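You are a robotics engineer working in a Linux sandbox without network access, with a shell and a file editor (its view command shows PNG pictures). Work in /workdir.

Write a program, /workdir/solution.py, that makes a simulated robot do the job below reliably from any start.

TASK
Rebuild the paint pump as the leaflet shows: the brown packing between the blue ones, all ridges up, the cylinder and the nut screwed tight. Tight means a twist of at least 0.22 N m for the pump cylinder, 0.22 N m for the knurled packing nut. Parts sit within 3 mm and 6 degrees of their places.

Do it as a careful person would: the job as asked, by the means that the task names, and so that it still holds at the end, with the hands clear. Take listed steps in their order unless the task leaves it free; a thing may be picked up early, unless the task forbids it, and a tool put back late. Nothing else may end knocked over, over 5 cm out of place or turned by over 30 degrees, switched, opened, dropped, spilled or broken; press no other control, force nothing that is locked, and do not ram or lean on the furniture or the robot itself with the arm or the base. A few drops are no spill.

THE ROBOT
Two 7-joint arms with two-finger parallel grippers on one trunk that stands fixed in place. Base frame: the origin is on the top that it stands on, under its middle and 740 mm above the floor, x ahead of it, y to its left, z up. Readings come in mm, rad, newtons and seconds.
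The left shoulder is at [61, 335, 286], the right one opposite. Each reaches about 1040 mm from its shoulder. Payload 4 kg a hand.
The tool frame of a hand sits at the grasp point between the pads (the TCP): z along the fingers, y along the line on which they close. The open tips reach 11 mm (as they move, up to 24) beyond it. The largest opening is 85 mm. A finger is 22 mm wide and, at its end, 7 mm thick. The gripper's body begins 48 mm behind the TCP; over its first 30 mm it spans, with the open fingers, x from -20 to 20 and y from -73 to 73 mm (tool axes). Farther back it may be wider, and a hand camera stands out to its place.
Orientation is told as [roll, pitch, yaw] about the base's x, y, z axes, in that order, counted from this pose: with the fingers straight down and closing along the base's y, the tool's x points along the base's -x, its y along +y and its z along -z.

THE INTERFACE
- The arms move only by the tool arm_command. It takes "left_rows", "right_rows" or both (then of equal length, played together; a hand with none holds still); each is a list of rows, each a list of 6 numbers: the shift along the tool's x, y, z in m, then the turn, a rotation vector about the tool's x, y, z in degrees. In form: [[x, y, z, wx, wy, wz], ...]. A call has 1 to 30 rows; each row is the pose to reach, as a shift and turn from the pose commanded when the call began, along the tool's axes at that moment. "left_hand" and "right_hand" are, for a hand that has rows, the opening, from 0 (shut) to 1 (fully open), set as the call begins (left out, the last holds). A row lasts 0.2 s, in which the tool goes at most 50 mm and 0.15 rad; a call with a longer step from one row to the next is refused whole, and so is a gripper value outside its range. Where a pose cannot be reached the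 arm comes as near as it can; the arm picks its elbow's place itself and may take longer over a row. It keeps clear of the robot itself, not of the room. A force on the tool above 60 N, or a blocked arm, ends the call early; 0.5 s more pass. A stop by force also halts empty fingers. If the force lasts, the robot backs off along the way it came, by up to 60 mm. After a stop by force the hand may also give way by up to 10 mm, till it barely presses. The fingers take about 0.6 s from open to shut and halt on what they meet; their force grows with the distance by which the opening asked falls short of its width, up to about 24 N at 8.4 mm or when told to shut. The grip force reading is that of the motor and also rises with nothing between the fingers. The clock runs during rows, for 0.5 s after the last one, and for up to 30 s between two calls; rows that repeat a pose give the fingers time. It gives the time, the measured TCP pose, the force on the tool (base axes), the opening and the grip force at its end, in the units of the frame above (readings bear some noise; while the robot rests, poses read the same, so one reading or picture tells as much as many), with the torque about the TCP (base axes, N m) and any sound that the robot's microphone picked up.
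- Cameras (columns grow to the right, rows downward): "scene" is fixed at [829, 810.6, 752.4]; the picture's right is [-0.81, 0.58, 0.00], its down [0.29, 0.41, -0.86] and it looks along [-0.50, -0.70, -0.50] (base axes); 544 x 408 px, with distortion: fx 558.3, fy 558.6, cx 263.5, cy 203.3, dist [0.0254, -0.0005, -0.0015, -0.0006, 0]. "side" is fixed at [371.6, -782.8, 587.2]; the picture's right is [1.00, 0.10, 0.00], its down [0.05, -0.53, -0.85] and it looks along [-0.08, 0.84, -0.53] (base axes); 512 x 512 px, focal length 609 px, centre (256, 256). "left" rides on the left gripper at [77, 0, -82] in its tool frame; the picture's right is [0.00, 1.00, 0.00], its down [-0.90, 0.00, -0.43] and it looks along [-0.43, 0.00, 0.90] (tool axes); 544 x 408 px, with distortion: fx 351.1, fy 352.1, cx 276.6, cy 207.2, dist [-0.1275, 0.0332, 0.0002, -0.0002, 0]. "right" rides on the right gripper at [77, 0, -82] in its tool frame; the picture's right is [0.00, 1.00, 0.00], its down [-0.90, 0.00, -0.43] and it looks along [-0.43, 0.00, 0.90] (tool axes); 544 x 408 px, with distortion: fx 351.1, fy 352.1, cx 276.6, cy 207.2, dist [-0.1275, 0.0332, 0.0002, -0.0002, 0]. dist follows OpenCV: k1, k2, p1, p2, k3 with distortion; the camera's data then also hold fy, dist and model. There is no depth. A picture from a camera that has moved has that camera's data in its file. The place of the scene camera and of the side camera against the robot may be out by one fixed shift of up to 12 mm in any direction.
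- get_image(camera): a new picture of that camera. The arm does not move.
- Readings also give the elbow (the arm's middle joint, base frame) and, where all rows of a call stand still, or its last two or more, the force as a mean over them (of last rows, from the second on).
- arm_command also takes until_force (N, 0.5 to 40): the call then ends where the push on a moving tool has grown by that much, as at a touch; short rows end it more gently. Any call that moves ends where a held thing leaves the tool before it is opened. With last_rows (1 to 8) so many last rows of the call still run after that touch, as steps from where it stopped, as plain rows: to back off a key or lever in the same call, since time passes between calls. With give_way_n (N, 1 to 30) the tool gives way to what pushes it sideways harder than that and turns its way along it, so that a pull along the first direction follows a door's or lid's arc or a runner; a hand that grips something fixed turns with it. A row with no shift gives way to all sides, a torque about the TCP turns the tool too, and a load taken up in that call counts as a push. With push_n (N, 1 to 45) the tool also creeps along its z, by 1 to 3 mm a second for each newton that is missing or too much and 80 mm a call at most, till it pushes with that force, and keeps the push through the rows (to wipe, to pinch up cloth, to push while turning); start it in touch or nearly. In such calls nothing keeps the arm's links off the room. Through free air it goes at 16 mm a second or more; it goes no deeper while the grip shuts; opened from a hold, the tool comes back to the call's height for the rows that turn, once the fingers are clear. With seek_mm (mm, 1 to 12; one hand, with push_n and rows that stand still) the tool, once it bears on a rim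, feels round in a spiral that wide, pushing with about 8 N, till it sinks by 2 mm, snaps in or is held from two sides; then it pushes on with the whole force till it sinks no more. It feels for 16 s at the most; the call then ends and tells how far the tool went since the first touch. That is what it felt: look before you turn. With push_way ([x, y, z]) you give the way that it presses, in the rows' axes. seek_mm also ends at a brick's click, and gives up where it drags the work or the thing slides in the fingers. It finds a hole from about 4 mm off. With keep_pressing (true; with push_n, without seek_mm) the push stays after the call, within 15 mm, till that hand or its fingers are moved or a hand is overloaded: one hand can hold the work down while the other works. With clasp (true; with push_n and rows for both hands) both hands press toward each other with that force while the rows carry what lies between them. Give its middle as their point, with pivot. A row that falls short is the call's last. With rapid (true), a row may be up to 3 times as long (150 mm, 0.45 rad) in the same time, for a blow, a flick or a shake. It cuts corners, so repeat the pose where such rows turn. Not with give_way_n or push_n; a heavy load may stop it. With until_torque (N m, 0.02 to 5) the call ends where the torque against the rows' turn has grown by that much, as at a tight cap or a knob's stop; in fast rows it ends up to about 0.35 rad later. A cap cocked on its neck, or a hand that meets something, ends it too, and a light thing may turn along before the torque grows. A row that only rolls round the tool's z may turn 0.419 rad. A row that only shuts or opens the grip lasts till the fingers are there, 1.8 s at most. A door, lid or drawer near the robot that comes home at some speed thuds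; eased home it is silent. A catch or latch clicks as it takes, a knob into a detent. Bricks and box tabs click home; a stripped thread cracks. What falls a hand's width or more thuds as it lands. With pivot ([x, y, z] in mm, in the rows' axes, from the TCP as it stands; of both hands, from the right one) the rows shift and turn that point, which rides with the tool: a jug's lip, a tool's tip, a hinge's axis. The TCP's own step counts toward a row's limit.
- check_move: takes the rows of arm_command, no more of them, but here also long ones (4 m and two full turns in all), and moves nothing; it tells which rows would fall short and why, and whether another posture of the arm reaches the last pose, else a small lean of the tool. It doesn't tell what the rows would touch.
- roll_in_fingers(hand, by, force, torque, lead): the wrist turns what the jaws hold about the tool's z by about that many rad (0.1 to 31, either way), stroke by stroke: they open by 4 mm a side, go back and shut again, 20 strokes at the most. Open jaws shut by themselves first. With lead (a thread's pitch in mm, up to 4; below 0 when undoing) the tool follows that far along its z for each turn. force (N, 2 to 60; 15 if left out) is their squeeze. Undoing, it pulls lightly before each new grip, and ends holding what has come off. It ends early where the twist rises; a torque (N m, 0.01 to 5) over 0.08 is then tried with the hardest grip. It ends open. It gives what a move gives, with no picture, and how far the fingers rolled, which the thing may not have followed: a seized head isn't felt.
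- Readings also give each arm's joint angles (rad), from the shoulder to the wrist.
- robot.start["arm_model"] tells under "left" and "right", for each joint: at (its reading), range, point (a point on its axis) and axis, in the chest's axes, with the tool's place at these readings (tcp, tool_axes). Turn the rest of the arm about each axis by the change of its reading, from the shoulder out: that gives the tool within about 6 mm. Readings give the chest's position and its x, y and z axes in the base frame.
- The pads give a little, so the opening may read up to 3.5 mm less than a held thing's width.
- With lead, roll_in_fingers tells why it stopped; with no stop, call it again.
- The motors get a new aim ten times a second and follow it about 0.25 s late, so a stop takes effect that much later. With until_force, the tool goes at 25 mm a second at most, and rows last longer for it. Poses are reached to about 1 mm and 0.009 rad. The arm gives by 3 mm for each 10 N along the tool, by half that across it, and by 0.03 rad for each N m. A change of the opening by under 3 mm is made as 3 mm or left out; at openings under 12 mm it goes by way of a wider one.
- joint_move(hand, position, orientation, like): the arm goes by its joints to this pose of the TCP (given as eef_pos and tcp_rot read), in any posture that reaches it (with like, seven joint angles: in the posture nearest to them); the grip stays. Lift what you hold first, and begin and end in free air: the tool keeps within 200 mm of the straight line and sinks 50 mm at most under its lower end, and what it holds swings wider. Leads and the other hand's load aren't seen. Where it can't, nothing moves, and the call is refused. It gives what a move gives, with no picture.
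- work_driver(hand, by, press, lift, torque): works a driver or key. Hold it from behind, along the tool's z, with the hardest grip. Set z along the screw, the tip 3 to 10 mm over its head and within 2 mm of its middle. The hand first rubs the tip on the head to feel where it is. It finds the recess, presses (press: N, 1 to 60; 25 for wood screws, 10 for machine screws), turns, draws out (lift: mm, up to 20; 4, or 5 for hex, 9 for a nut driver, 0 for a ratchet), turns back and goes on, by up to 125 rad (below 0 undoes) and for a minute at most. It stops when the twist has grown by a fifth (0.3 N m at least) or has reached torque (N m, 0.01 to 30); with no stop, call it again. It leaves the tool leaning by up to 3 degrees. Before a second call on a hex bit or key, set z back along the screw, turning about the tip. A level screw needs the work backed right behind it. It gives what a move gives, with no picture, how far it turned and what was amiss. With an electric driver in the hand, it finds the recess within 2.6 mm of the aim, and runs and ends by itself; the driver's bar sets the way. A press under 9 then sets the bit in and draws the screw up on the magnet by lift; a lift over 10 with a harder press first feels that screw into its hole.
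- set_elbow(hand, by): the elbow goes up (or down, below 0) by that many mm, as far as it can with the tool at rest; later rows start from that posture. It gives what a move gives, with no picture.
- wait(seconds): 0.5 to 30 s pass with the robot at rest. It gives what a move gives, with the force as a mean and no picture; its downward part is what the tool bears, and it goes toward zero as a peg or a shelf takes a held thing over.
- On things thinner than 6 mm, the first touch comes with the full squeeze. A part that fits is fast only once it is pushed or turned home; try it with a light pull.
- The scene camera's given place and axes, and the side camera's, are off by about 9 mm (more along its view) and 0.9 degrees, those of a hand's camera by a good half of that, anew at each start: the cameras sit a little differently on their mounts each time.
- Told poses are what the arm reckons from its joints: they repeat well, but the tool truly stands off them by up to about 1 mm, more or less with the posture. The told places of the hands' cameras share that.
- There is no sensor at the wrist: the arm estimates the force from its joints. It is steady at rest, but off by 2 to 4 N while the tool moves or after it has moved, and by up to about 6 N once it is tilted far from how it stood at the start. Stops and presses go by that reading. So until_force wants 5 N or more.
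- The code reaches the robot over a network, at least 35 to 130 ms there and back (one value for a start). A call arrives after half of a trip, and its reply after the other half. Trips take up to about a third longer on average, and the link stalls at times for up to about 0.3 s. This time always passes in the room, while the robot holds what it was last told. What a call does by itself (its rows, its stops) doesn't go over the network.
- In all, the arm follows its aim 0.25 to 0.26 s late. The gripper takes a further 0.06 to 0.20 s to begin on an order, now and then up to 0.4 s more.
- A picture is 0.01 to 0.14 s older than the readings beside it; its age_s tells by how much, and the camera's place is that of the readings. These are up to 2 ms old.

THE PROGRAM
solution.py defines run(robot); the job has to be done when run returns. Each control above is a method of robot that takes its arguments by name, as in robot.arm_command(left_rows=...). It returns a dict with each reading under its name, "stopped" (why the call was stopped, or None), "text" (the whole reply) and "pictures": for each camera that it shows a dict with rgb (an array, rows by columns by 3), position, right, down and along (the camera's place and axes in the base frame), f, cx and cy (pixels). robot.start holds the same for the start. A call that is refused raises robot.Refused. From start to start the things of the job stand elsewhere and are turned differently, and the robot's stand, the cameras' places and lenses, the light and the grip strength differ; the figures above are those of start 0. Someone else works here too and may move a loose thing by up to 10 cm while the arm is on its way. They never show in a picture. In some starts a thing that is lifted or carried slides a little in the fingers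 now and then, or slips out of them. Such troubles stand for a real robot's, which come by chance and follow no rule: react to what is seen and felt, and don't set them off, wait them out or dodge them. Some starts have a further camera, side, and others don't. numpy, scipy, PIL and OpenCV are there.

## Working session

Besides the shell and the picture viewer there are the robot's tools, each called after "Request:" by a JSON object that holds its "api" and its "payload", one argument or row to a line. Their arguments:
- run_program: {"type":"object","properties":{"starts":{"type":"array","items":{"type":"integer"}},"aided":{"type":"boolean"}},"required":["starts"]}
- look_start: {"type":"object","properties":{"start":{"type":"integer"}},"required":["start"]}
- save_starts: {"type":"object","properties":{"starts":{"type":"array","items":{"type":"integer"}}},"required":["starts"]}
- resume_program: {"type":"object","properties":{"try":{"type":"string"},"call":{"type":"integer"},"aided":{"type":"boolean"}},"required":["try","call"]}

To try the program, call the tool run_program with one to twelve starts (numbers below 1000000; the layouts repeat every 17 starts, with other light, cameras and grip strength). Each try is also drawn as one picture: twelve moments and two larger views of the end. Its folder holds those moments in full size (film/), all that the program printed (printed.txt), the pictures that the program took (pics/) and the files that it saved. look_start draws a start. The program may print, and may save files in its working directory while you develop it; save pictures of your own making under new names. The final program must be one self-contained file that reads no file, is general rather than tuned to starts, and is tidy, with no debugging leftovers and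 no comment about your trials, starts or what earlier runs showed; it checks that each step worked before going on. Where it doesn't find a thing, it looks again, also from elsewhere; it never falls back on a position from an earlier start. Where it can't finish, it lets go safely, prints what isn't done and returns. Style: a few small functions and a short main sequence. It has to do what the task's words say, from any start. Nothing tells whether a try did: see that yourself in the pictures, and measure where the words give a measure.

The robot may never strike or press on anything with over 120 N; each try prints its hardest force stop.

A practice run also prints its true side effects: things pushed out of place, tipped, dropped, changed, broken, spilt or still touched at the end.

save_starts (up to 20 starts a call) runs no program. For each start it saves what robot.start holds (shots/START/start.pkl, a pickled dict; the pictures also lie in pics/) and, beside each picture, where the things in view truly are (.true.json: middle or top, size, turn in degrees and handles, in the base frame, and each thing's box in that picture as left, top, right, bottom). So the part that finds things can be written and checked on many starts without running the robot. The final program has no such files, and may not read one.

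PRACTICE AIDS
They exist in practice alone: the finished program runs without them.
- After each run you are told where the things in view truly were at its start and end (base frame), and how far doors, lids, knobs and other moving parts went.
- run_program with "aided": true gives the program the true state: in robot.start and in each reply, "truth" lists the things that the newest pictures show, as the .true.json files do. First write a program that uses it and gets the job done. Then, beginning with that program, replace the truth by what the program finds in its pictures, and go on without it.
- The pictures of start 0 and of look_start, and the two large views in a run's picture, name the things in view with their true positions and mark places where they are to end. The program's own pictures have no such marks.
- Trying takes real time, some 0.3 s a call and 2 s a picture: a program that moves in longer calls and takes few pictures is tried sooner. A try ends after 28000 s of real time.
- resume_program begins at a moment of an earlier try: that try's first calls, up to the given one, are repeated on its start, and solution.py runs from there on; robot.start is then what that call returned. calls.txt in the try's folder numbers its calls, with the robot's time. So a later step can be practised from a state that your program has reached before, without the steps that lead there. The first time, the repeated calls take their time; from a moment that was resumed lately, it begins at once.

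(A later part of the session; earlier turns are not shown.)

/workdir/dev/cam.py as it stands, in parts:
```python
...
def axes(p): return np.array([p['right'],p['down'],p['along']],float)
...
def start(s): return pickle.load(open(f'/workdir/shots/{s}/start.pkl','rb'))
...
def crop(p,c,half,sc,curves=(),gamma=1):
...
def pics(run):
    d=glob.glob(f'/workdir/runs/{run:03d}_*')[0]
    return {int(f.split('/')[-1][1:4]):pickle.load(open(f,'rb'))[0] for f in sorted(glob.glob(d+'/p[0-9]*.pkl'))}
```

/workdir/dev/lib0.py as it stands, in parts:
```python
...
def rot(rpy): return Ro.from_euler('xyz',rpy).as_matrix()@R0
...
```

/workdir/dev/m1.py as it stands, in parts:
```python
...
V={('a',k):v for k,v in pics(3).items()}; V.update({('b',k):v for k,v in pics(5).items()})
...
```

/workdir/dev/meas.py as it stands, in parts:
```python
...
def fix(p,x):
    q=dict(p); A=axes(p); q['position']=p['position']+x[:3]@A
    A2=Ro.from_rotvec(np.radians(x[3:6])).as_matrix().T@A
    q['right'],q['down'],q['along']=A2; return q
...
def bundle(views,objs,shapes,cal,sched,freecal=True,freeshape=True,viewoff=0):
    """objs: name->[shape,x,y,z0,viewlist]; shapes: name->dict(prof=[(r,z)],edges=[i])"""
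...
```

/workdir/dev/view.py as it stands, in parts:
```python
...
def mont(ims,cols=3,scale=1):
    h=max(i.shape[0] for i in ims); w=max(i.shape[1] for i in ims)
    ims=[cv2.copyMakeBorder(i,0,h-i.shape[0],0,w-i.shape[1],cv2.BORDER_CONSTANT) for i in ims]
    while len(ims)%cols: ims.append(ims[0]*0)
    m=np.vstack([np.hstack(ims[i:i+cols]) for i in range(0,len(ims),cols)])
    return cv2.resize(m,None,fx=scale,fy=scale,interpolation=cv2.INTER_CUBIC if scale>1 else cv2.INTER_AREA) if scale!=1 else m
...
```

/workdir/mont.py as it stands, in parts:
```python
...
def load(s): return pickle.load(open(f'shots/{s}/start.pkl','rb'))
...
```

View /tmp/m.png

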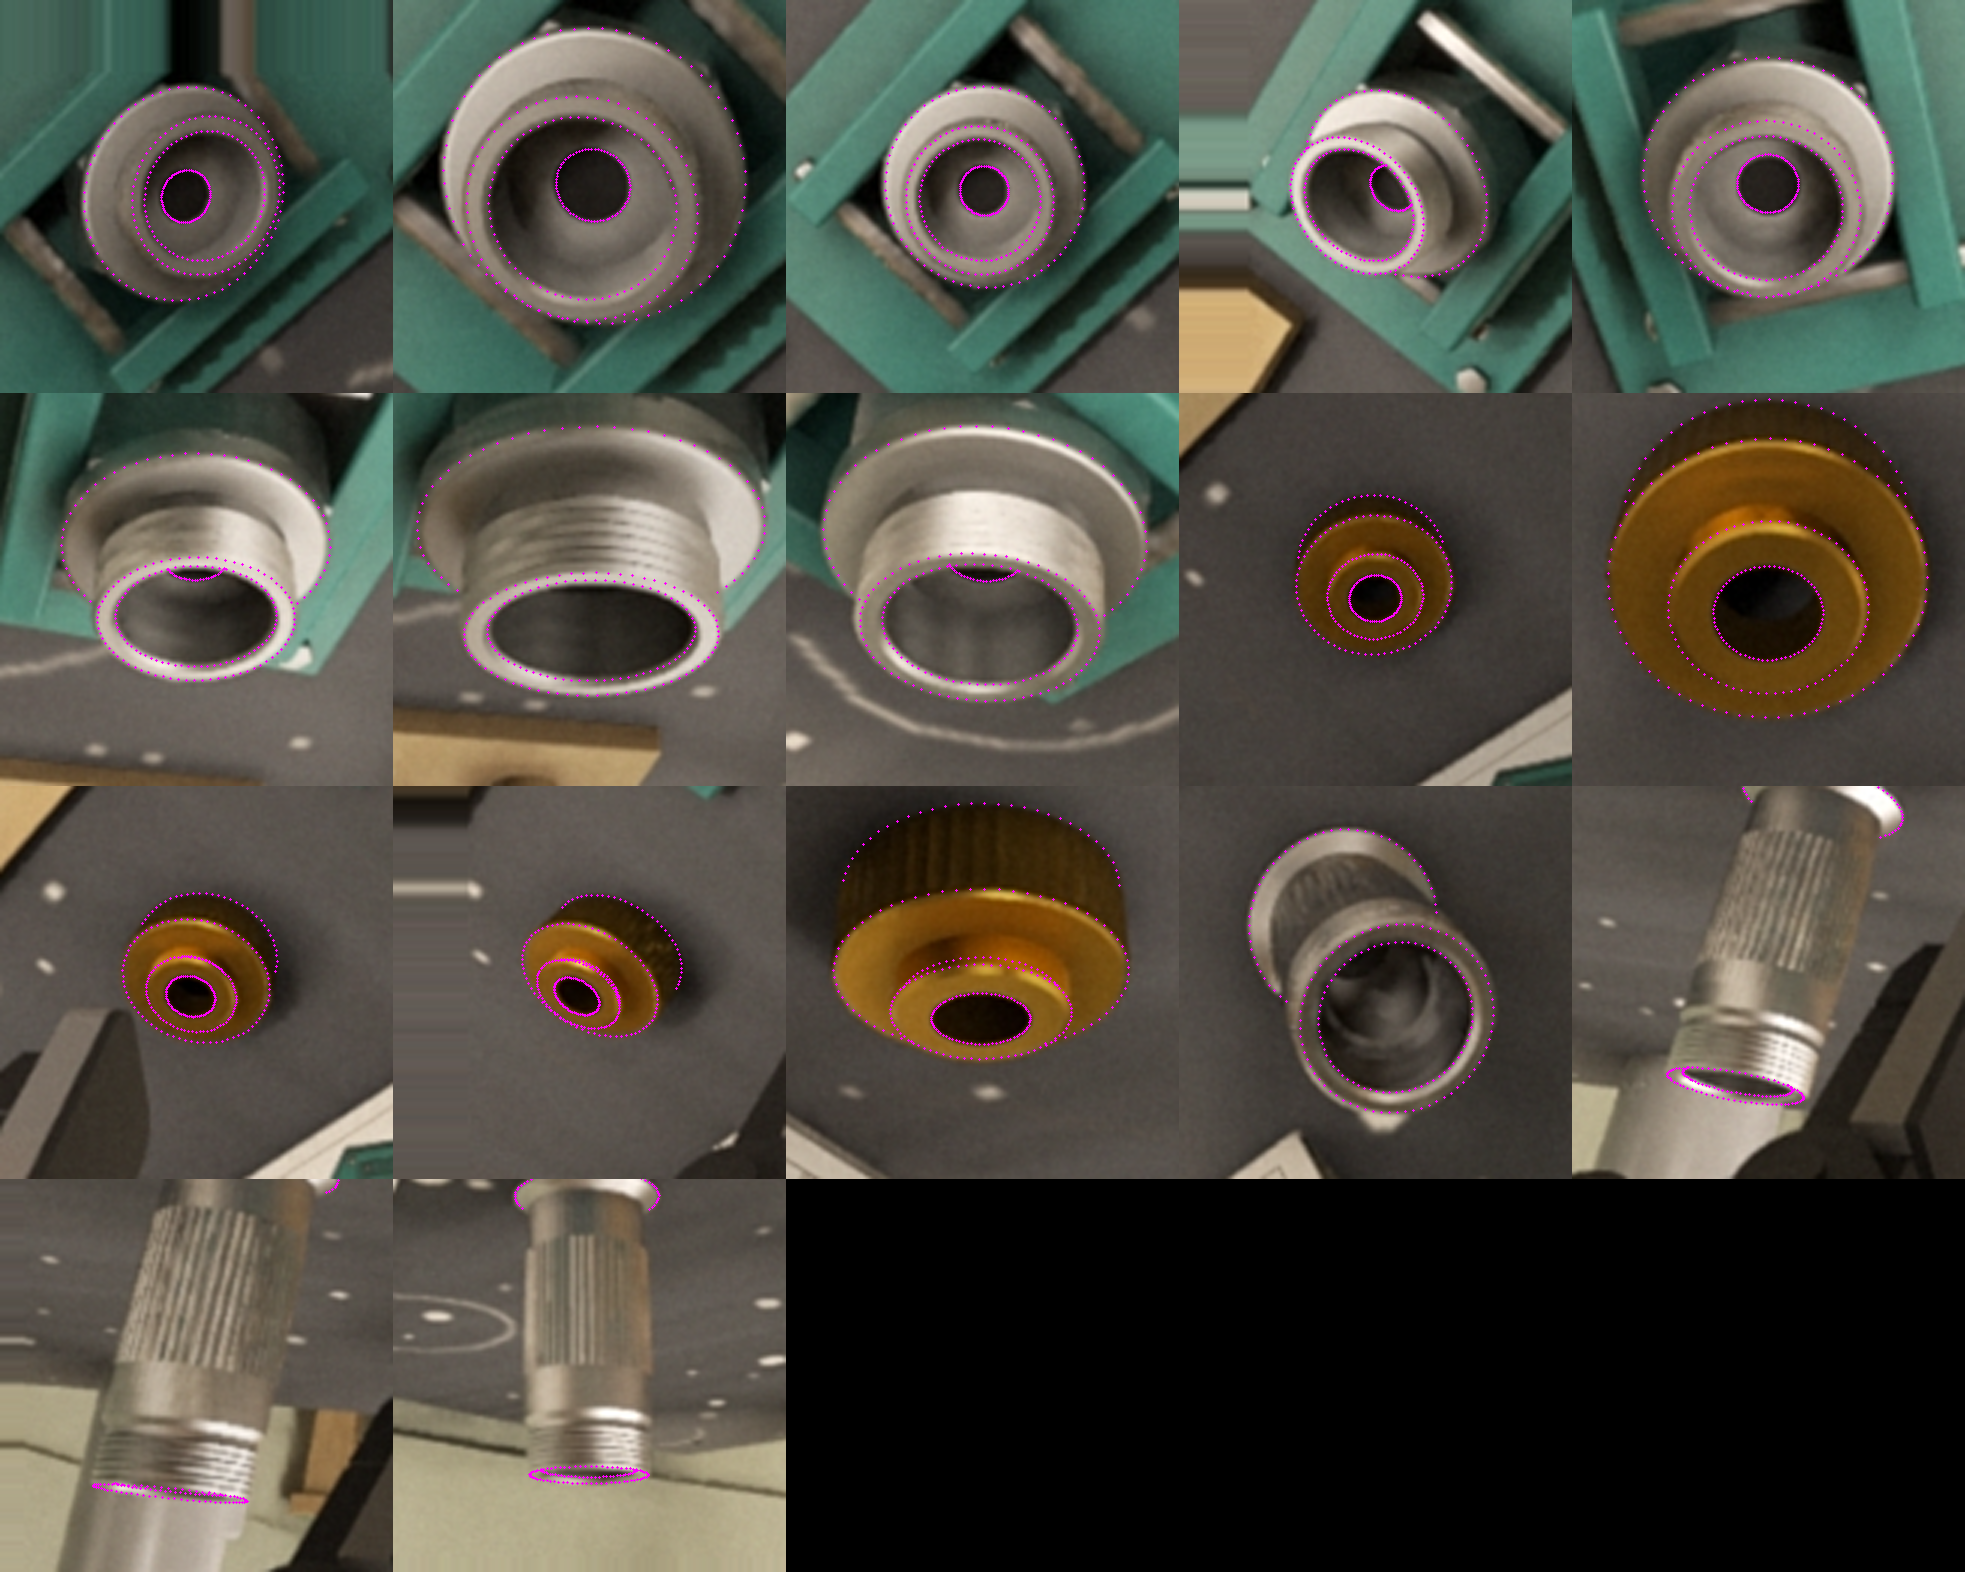

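```bash
cd /workdir/dev; python3 - <<'E'
exec(open('lib0.py').read())
from cam import *
np.set_printoptions(precision=3,suppress=True,linewidth=200)
for f in sorted(glob.glob('../runs/005_start4/p0*.pkl'))[:10]:
    p,r,l=pickle.load(open(f,'rb')); h=f.split('_')[-2]
    if h=='scene': continue
    R=rot(l[h+'_tcp_rot']); print(h,R.T@(p['position']-l[h+'_eef_pos']),Ro.from_matrix(R.T@axes(p).T).as_rotvec(degrees=True),p['age_s'])
for s in range(17):
    d=start(s); print(s,*[(rot(d[h+'_tcp_rot']).T@(d['pictures'][h]['position']-d[h+'_eef_pos'])) for h in ('left','right')])
import json
for s in range(17):
    T={}
    for f in glob.glob(f'../shots/{s}/pics/*.true.json'):
        for t in json.load(open(f))['things']: T.setdefault(t['name'],{})[tuple(t['centre'])]=t
    out=[]
    for ref,names in (('brown packing',['green gland','blue packing','brass gland']),('valve ball',['valve seat','ball guide','black seal','piston rod'])):
        t=list(T[ref].values())[0]; a=np.radians(t['yaw']); M=np.array([[np.cos(a),np.sin(a)],[-np.sin(a),np.cos(a)]])
        for n in names:
            for c in T[n]: out.append(np.round(M@(np.array(c)-t['centre'])[:2]).astype(int).tolist())
    print(s,out)
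E
ls -la --time-style=full-iso ../runs/005_start4/ | cut -c30-
```

```text
right [ 76.351   0.997 -80.753] [-19.943 -19.983  88.341] 0.025
right [ 75.963   0.489 -80.021] [-19.943 -19.987  88.307] 0.045
right [ 76.192   0.532 -79.615] [-20.063 -20.022  88.253] 0.03
right [ 76.698   0.985 -80.793] [-20.017 -19.991  88.303] 0.039
right [ 76.785   1.048 -79.991] [-20.136 -20.151  88.225] 0.025
right [ 76.755   0.946 -80.39 ] [-20.058 -20.012  88.311] 0.044
right [ 77.082   0.967 -80.706] [-20.062 -20.034  88.266] 0.03
left [ 77.453  -0.663 -81.619] [-20.005 -19.846  88.357] 0.023
left [ 77.499  -0.585 -81.511] [-20.011 -19.842  88.351] 0.024
left [ 77.464  -0.678 -81.52 ] [-20.013 -19.838  88.348] 0.032
0 [ 76.6  -0.4 -81.8] [ 75.74    0.848 -81.152]
1 [ 76.8   0.2 -81.8] [ 76.4   1.  -81. ]
2 [ 77.1   0.9 -82. ] [ 77.838   0.3   -81.156]
3 [ 77.337  -0.2   -81.655] [ 76.963  -1.1   -81.246]
4 [ 77.4     0.124 -81.5  ] [ 77.5   0.1 -80.6]
5 [ 76.838   0.346 -81.654] [ 77.236   0.874 -81.256]
6 [ 76.6  -0.3 -81.7] [ 76.299   0.776 -81.4  ]
7 [ 77.137   0.336 -81.755] [ 77.538   0.    -81.255]
8 [ 77.062  -0.554 -81.346] [ 75.938  -0.8   -81.152]
9 [ 76.7   0.3 -81.5] [ 80.1   0.9 -79.6]
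10 [ 76.7  -0.5 -81.7] [ 75.8     0.462 -81.099]
11 [ 76.536  -0.253 -81.753] [ 75.7   0.3 -81.2]
12 [ 76.7  -0.6 -81.9] [ 76.   -0.8 -81.2]
13 [ 77.3   0.4 -81.7] [ 77.701  -0.522 -81.4  ]
14 [ 77.237  -0.1   -81.655] [ 77.   -1.4 -81.2]
15 [ 76.8   0.7 -81.8] [ 77.519   1.    -81.278]
16 [ 76.9   0.3 -81.6] [ 77.862  -0.2   -81.144]
0 [[65, -1], [-65, 71], [0, 70], [64, 69], [70, 0], [-70, 0], [45, 68], [-45, 70]]
1 [[65, 0], [-64, 71], [0, 70], [65, 71], [71, 0], [-69, 0], [46, 68], [-45, 70]]
2 [[65, 0], [-65, 70], [1, 70], [66, 69], [69, 0], [-71, 0], [45, 68], [-45, 70]]
3 [[65, 0], [-66, 69], [0, 70], [65, 70], [70, 0], [-70, 0], [46, 68], [-45, 69]]
4 [[65, 0], [-65, 71], [1, 70], [66, 70], [70, 0], [-70, -1], [45, 68], [-45, 69]]
5 [[65, -1], [-64, 71], [1, 70], [66, 69], [70, 0], [-69, 0], [45, 68], [-45, 70]]
6 [[66, 0], [-65, 70], [0, 71], [65, 70], [70, -1], [-70, 1], [46, 68], [-44, 69]]
7 [[65, -1], [-64, 70], [0, 70], [65, 69], [70, 0], [-70, 0], [44, 68], [-45, 70]]
8 [[64, 1], [-65, 70], [0, 70], [65, 71], [70, 0], [-70, 0], [45, 68], [-45, 69]]
9 [[65, 1], [-65, 70], [-1, 70], [64, 70], [69, 0], [-70, -1], [44, 68], [-46, 69]]
10 [[65, 0], [-66, 69], [-1, 70], [64, 70], [70, 0], [-70, -1], [45, 68], [-46, 70]]
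11 [[66, 0], [-65, 70], [0, 70], [66, 70], [70, -1], [-70, 1], [46, 68], [-44, 70]]
12 [[65, 0], [-64, 70], [1, 69], [66, 70], [70, 1], [-70, 0], [45, 68], [-45, 71]]
13 [[65, 0], [-66, 70], [0, 70], [64, 70], [70, 0], [-70, 1], [46, 68], [-44, 70]]
14 [[65, 0], [-64, 71], [0, 71], [66, 71], [70, 0], [-71, 0], [44, 68], [-46, 70]]
15 [[65, 0], [-65, 71], [0, 70], [65, 70], [70, 1], [-70, -1], [44, 68], [-46, 70]]
16 [[64, 0], [-65, 70], [-1, 70], [65, 69], [70, 0], [-70, 1], [46, 68], [-44, 71]]

096 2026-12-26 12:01:55.924604537 +0000 .
096 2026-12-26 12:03:46.580608581 +0000 ..
854 1970-01-01 00:00:00.000000000 +0000 calls.txt
096 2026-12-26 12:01:55.920604537 +0000 film
019 1970-01-01 00:00:00.000000000 +0000 film.png
321 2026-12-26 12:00:22.061276926 +0000 p001_right_H.pkl
329 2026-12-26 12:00:25.834594581 +0000 p002_right_H.pkl
325 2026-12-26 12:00:28.225166939 +0000 p003_right_H.pkl
322 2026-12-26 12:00:32.405325879 +0000 p004_right_H.pkl
336 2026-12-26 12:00:37.924151081 +0000 p005_right_P.pkl
327 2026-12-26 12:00:40.425887461 +0000 p006_right_P.pkl
328 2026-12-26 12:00:47.374659157 +0000 p007_right_N.pkl
961 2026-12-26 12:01:10.908926064 +0000 p008_left_C.pkl
957 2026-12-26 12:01:13.902418946 +0000 p009_left_C.pkl
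961 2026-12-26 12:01:18.963179784 +0000 p010_left_V.pkl
955 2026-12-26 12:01:22.173586273 +0000 p011_left_V.pkl
961 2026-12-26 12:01:26.101630379 +0000 p012_left_V.pkl
961 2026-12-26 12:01:31.756847642 +0000 p013_left_V.pkl
972 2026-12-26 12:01:34.771224562 +0000 p014_left_V.pkl
967 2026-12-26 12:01:44.553011999 +0000 p015_left_V.pkl
967 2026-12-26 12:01:45.524792051 +0000 p016_scene_.pkl
096 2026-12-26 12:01:45.515661102 +0000 pics
308 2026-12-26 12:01:43.330343432 +0000 printed.txt
811 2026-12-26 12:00:08.344909354 +0000 solution.py
```

```bash
cd /workdir/dev; cat > m3.py <<'E'
src=open('m1.py').read().split("cal=bundle")[0]
exec(src)
exec(open('lib0.py').read())
import copy
L={}
for k,run in (('a',3),('b',5)):
    for f in sorted(glob.glob(f'../runs/{run:03d}_*/p0*right*.pkl')): L[k,int(f.split('/')[-1][1:4])]=pickle.load(open(f,'rb'))[2]
cal0=np.load('/tmp/cal4.npy')
Mt=Ro.from_rotvec([-20.03,-20.02,88.3],degrees=True).as_matrix()
for mode in ('cam','tcp'):
    W={}
    for v in L:
        p=dict(V[v]); R=axes(p).T@Mt.T
        t=np.array(L[v]['right_eef_pos'])+R@[77,0,-82]
        if mode=='tcp': print(v,L[v]['right_eef_pos'],p['position']-t); p['position']=t
        W[v]=p
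    o=copy.deepcopy(objs); s=copy.deepcopy(shapes)
    c=bundle(W,o,s,cal0,[(4,0),(3,1),(2,1),(1.5,1),(1.5,1)])
E
python3 m3.py
```

```text
[ -3.35  -0.09 -12.26  -0.06   0.02  -0.62] 0.7576882205211746
4 med 0.617 5508 cal [ -2.84  -1.64 -13.44  -0.36  -0.04  -0.45]
3 med 0.245 5603 cal [ -3.09  -0.62 -14.13  -0.28  -0.05  -0.5 ]
2 med 0.218 5717 cal [ -3.19  -0.32 -14.4   -0.26  -0.05  -0.5 ]
1.5 med 0.209 5687 cal [ -3.22  -0.26 -14.45  -0.26  -0.05  -0.5 ]
1.5 med 0.207 5724 cal [ -3.23  -0.22 -14.49  -0.26  -0.05  -0.5 ]
g [ 395.3  -578.39   19.  ]
b1 [ 351.15 -437.5    19.  ]
b2 [ 397.62 -482.97   19.  ]
br [ 348.82 -533.05   19.  ]
bs [ 444.07 -528.34   19.  ]
brass [[13.62, 1.51], [13.86, 8.68], [7.41, 8.7]]
green [[13.71, 1.45], [13.86, 6.52], [7.46, 6.57]]
pack [[13.71, 1.55], [13.88, 6.11], [5.96, 4.74]]
('a', 1) [379.3, -399.9, 229.6] [-0.47 -0.22 -1.58]
('a', 2) [347.6, -532.6, 59.8] [-0.05  0.04 -1.14]
('a', 3) [399.9, -482.6, 60.0] [-0.36  0.23 -1.05]
('a', 4) [444.2, -528.5, 60.3] [-0.63 -0.19 -1.52]
('a', 5) [396.2, -578.4, 60.0] [-0.83 -0.09 -1.54]
('a', 6) [450.6, -382.6, 69.6] [-0.84 -0.01 -1.24]
('a', 7) [329.8, -290.1, 119.5] [-0.93 -0.17 -1.54]
('a', 8) [330.7, -290.1, 220.4] [-0.91 -0.2  -1.41]
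('a', 9) [299.6, -129.9, 199.9] [-0.88 -0.13 -1.58]
('b', 1) [282.0, -309.1, 149.6] [-1.06  0.01 -1.36]
('b', 2) [322.5, -330.3, 134.9] [-1.81  0.55 -1.34]
('b', 3) [301.8, -316.8, 109.4] [-2.18  0.56 -1.25]
('b', 4) [279.4, -321.5, 112.1] [-1.    0.85 -0.95]
('b', 5) [385.4, -571.9, 95.9] [-1.3   1.17 -1.23]
('b', 6) [425.9, -572.5, 74.3] [-1.18  1.04 -1.04]
('b', 7) [455.2, -414.1, 78.6] [-1.11  0.39 -1.1 ]
4 med 0.722 5502 cal [ -2.52  -1.76 -12.68  -0.32  -0.07  -0.41]
3 med 0.289 5600 cal [ -2.77  -0.94 -12.92  -0.24  -0.08  -0.49]
2 med 0.256 5654 cal [ -2.89  -0.75 -13.03  -0.22  -0.06  -0.5 ]
1.5 med 0.242 5680 cal [ -2.94  -0.67 -13.11  -0.21  -0.06  -0.5 ]
1.5 med 0.24 5708 cal [ -2.96  -0.63 -13.14  -0.21  -0.05  -0.5 ]
g [ 396.04 -578.15   19.  ]
b1 [ 351.68 -437.33   19.  ]
b2 [ 398.37 -482.61   19.  ]
br [ 349.38 -532.78   19.  ]
bs [ 444.96 -527.97   19.  ]
brass [[13.68, 1.31], [13.89, 8.48], [7.43, 8.48]]
green [[13.71, 1.19], [13.89, 6.31], [7.48, 6.34]]
pack [[13.71, 1.37], [13.88, 5.94], [5.95, 4.57]]
```

```bash
cd /workdir/dev; cat > m4.py <<'E'
from meas import *; from view import mont
exec(open('lib0.py').read())
BOX=[((-11,11),(-62,62),(-48,11)),((-20,20),(-73,73),(-78,-48)),((-40,40),(-40,40),(-140,-78)),((40,98),(-16,16),(-112,-62)),((-66,-35),(-25,25),(-135,-80)),((0,75),(-46,46),(-165,-138)),((-46,46),(-46,46),(-350,-140))]
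def boxes(p,R):
    out=[]
    for b in BOX:
        c=np.array([[x,y,z] for x in b[0] for y in b[1] for z in b[2]],float)@R.T+p
        out.append(c[[0,1,3,2,0,4,5,1,5,7,3,7,6,2,6,4]])
    return out
ims=[]
cal=np.load('/tmp/cal4.npy'); V=pics(6)
for k in (4,5):
    ims.append(crop(fix(V[k],cal),np.array([363,257.5,267+80.]),60,5,boxes(np.array([363,257.5,267]),rot([0,0,0])),.7))
for s,c,h in [(0,'side','right'),(4,'scene','right'),(2,'scene','left'),(6,'scene','right'),(3,'side','right'),(13,'scene','right'),(9,'side','right')]:
    d=start(s); p=np.array(d[h+'_eef_pos']); ims.append(crop(d['pictures'][c],p+[0,0,90],150,2,boxes(p,rot(d[h+'_tcp_rot'])),.7))
cv2.imwrite('/tmp/m.png',mont(ims,3))
E
python3 m4.py
```

```text
(no output)
```

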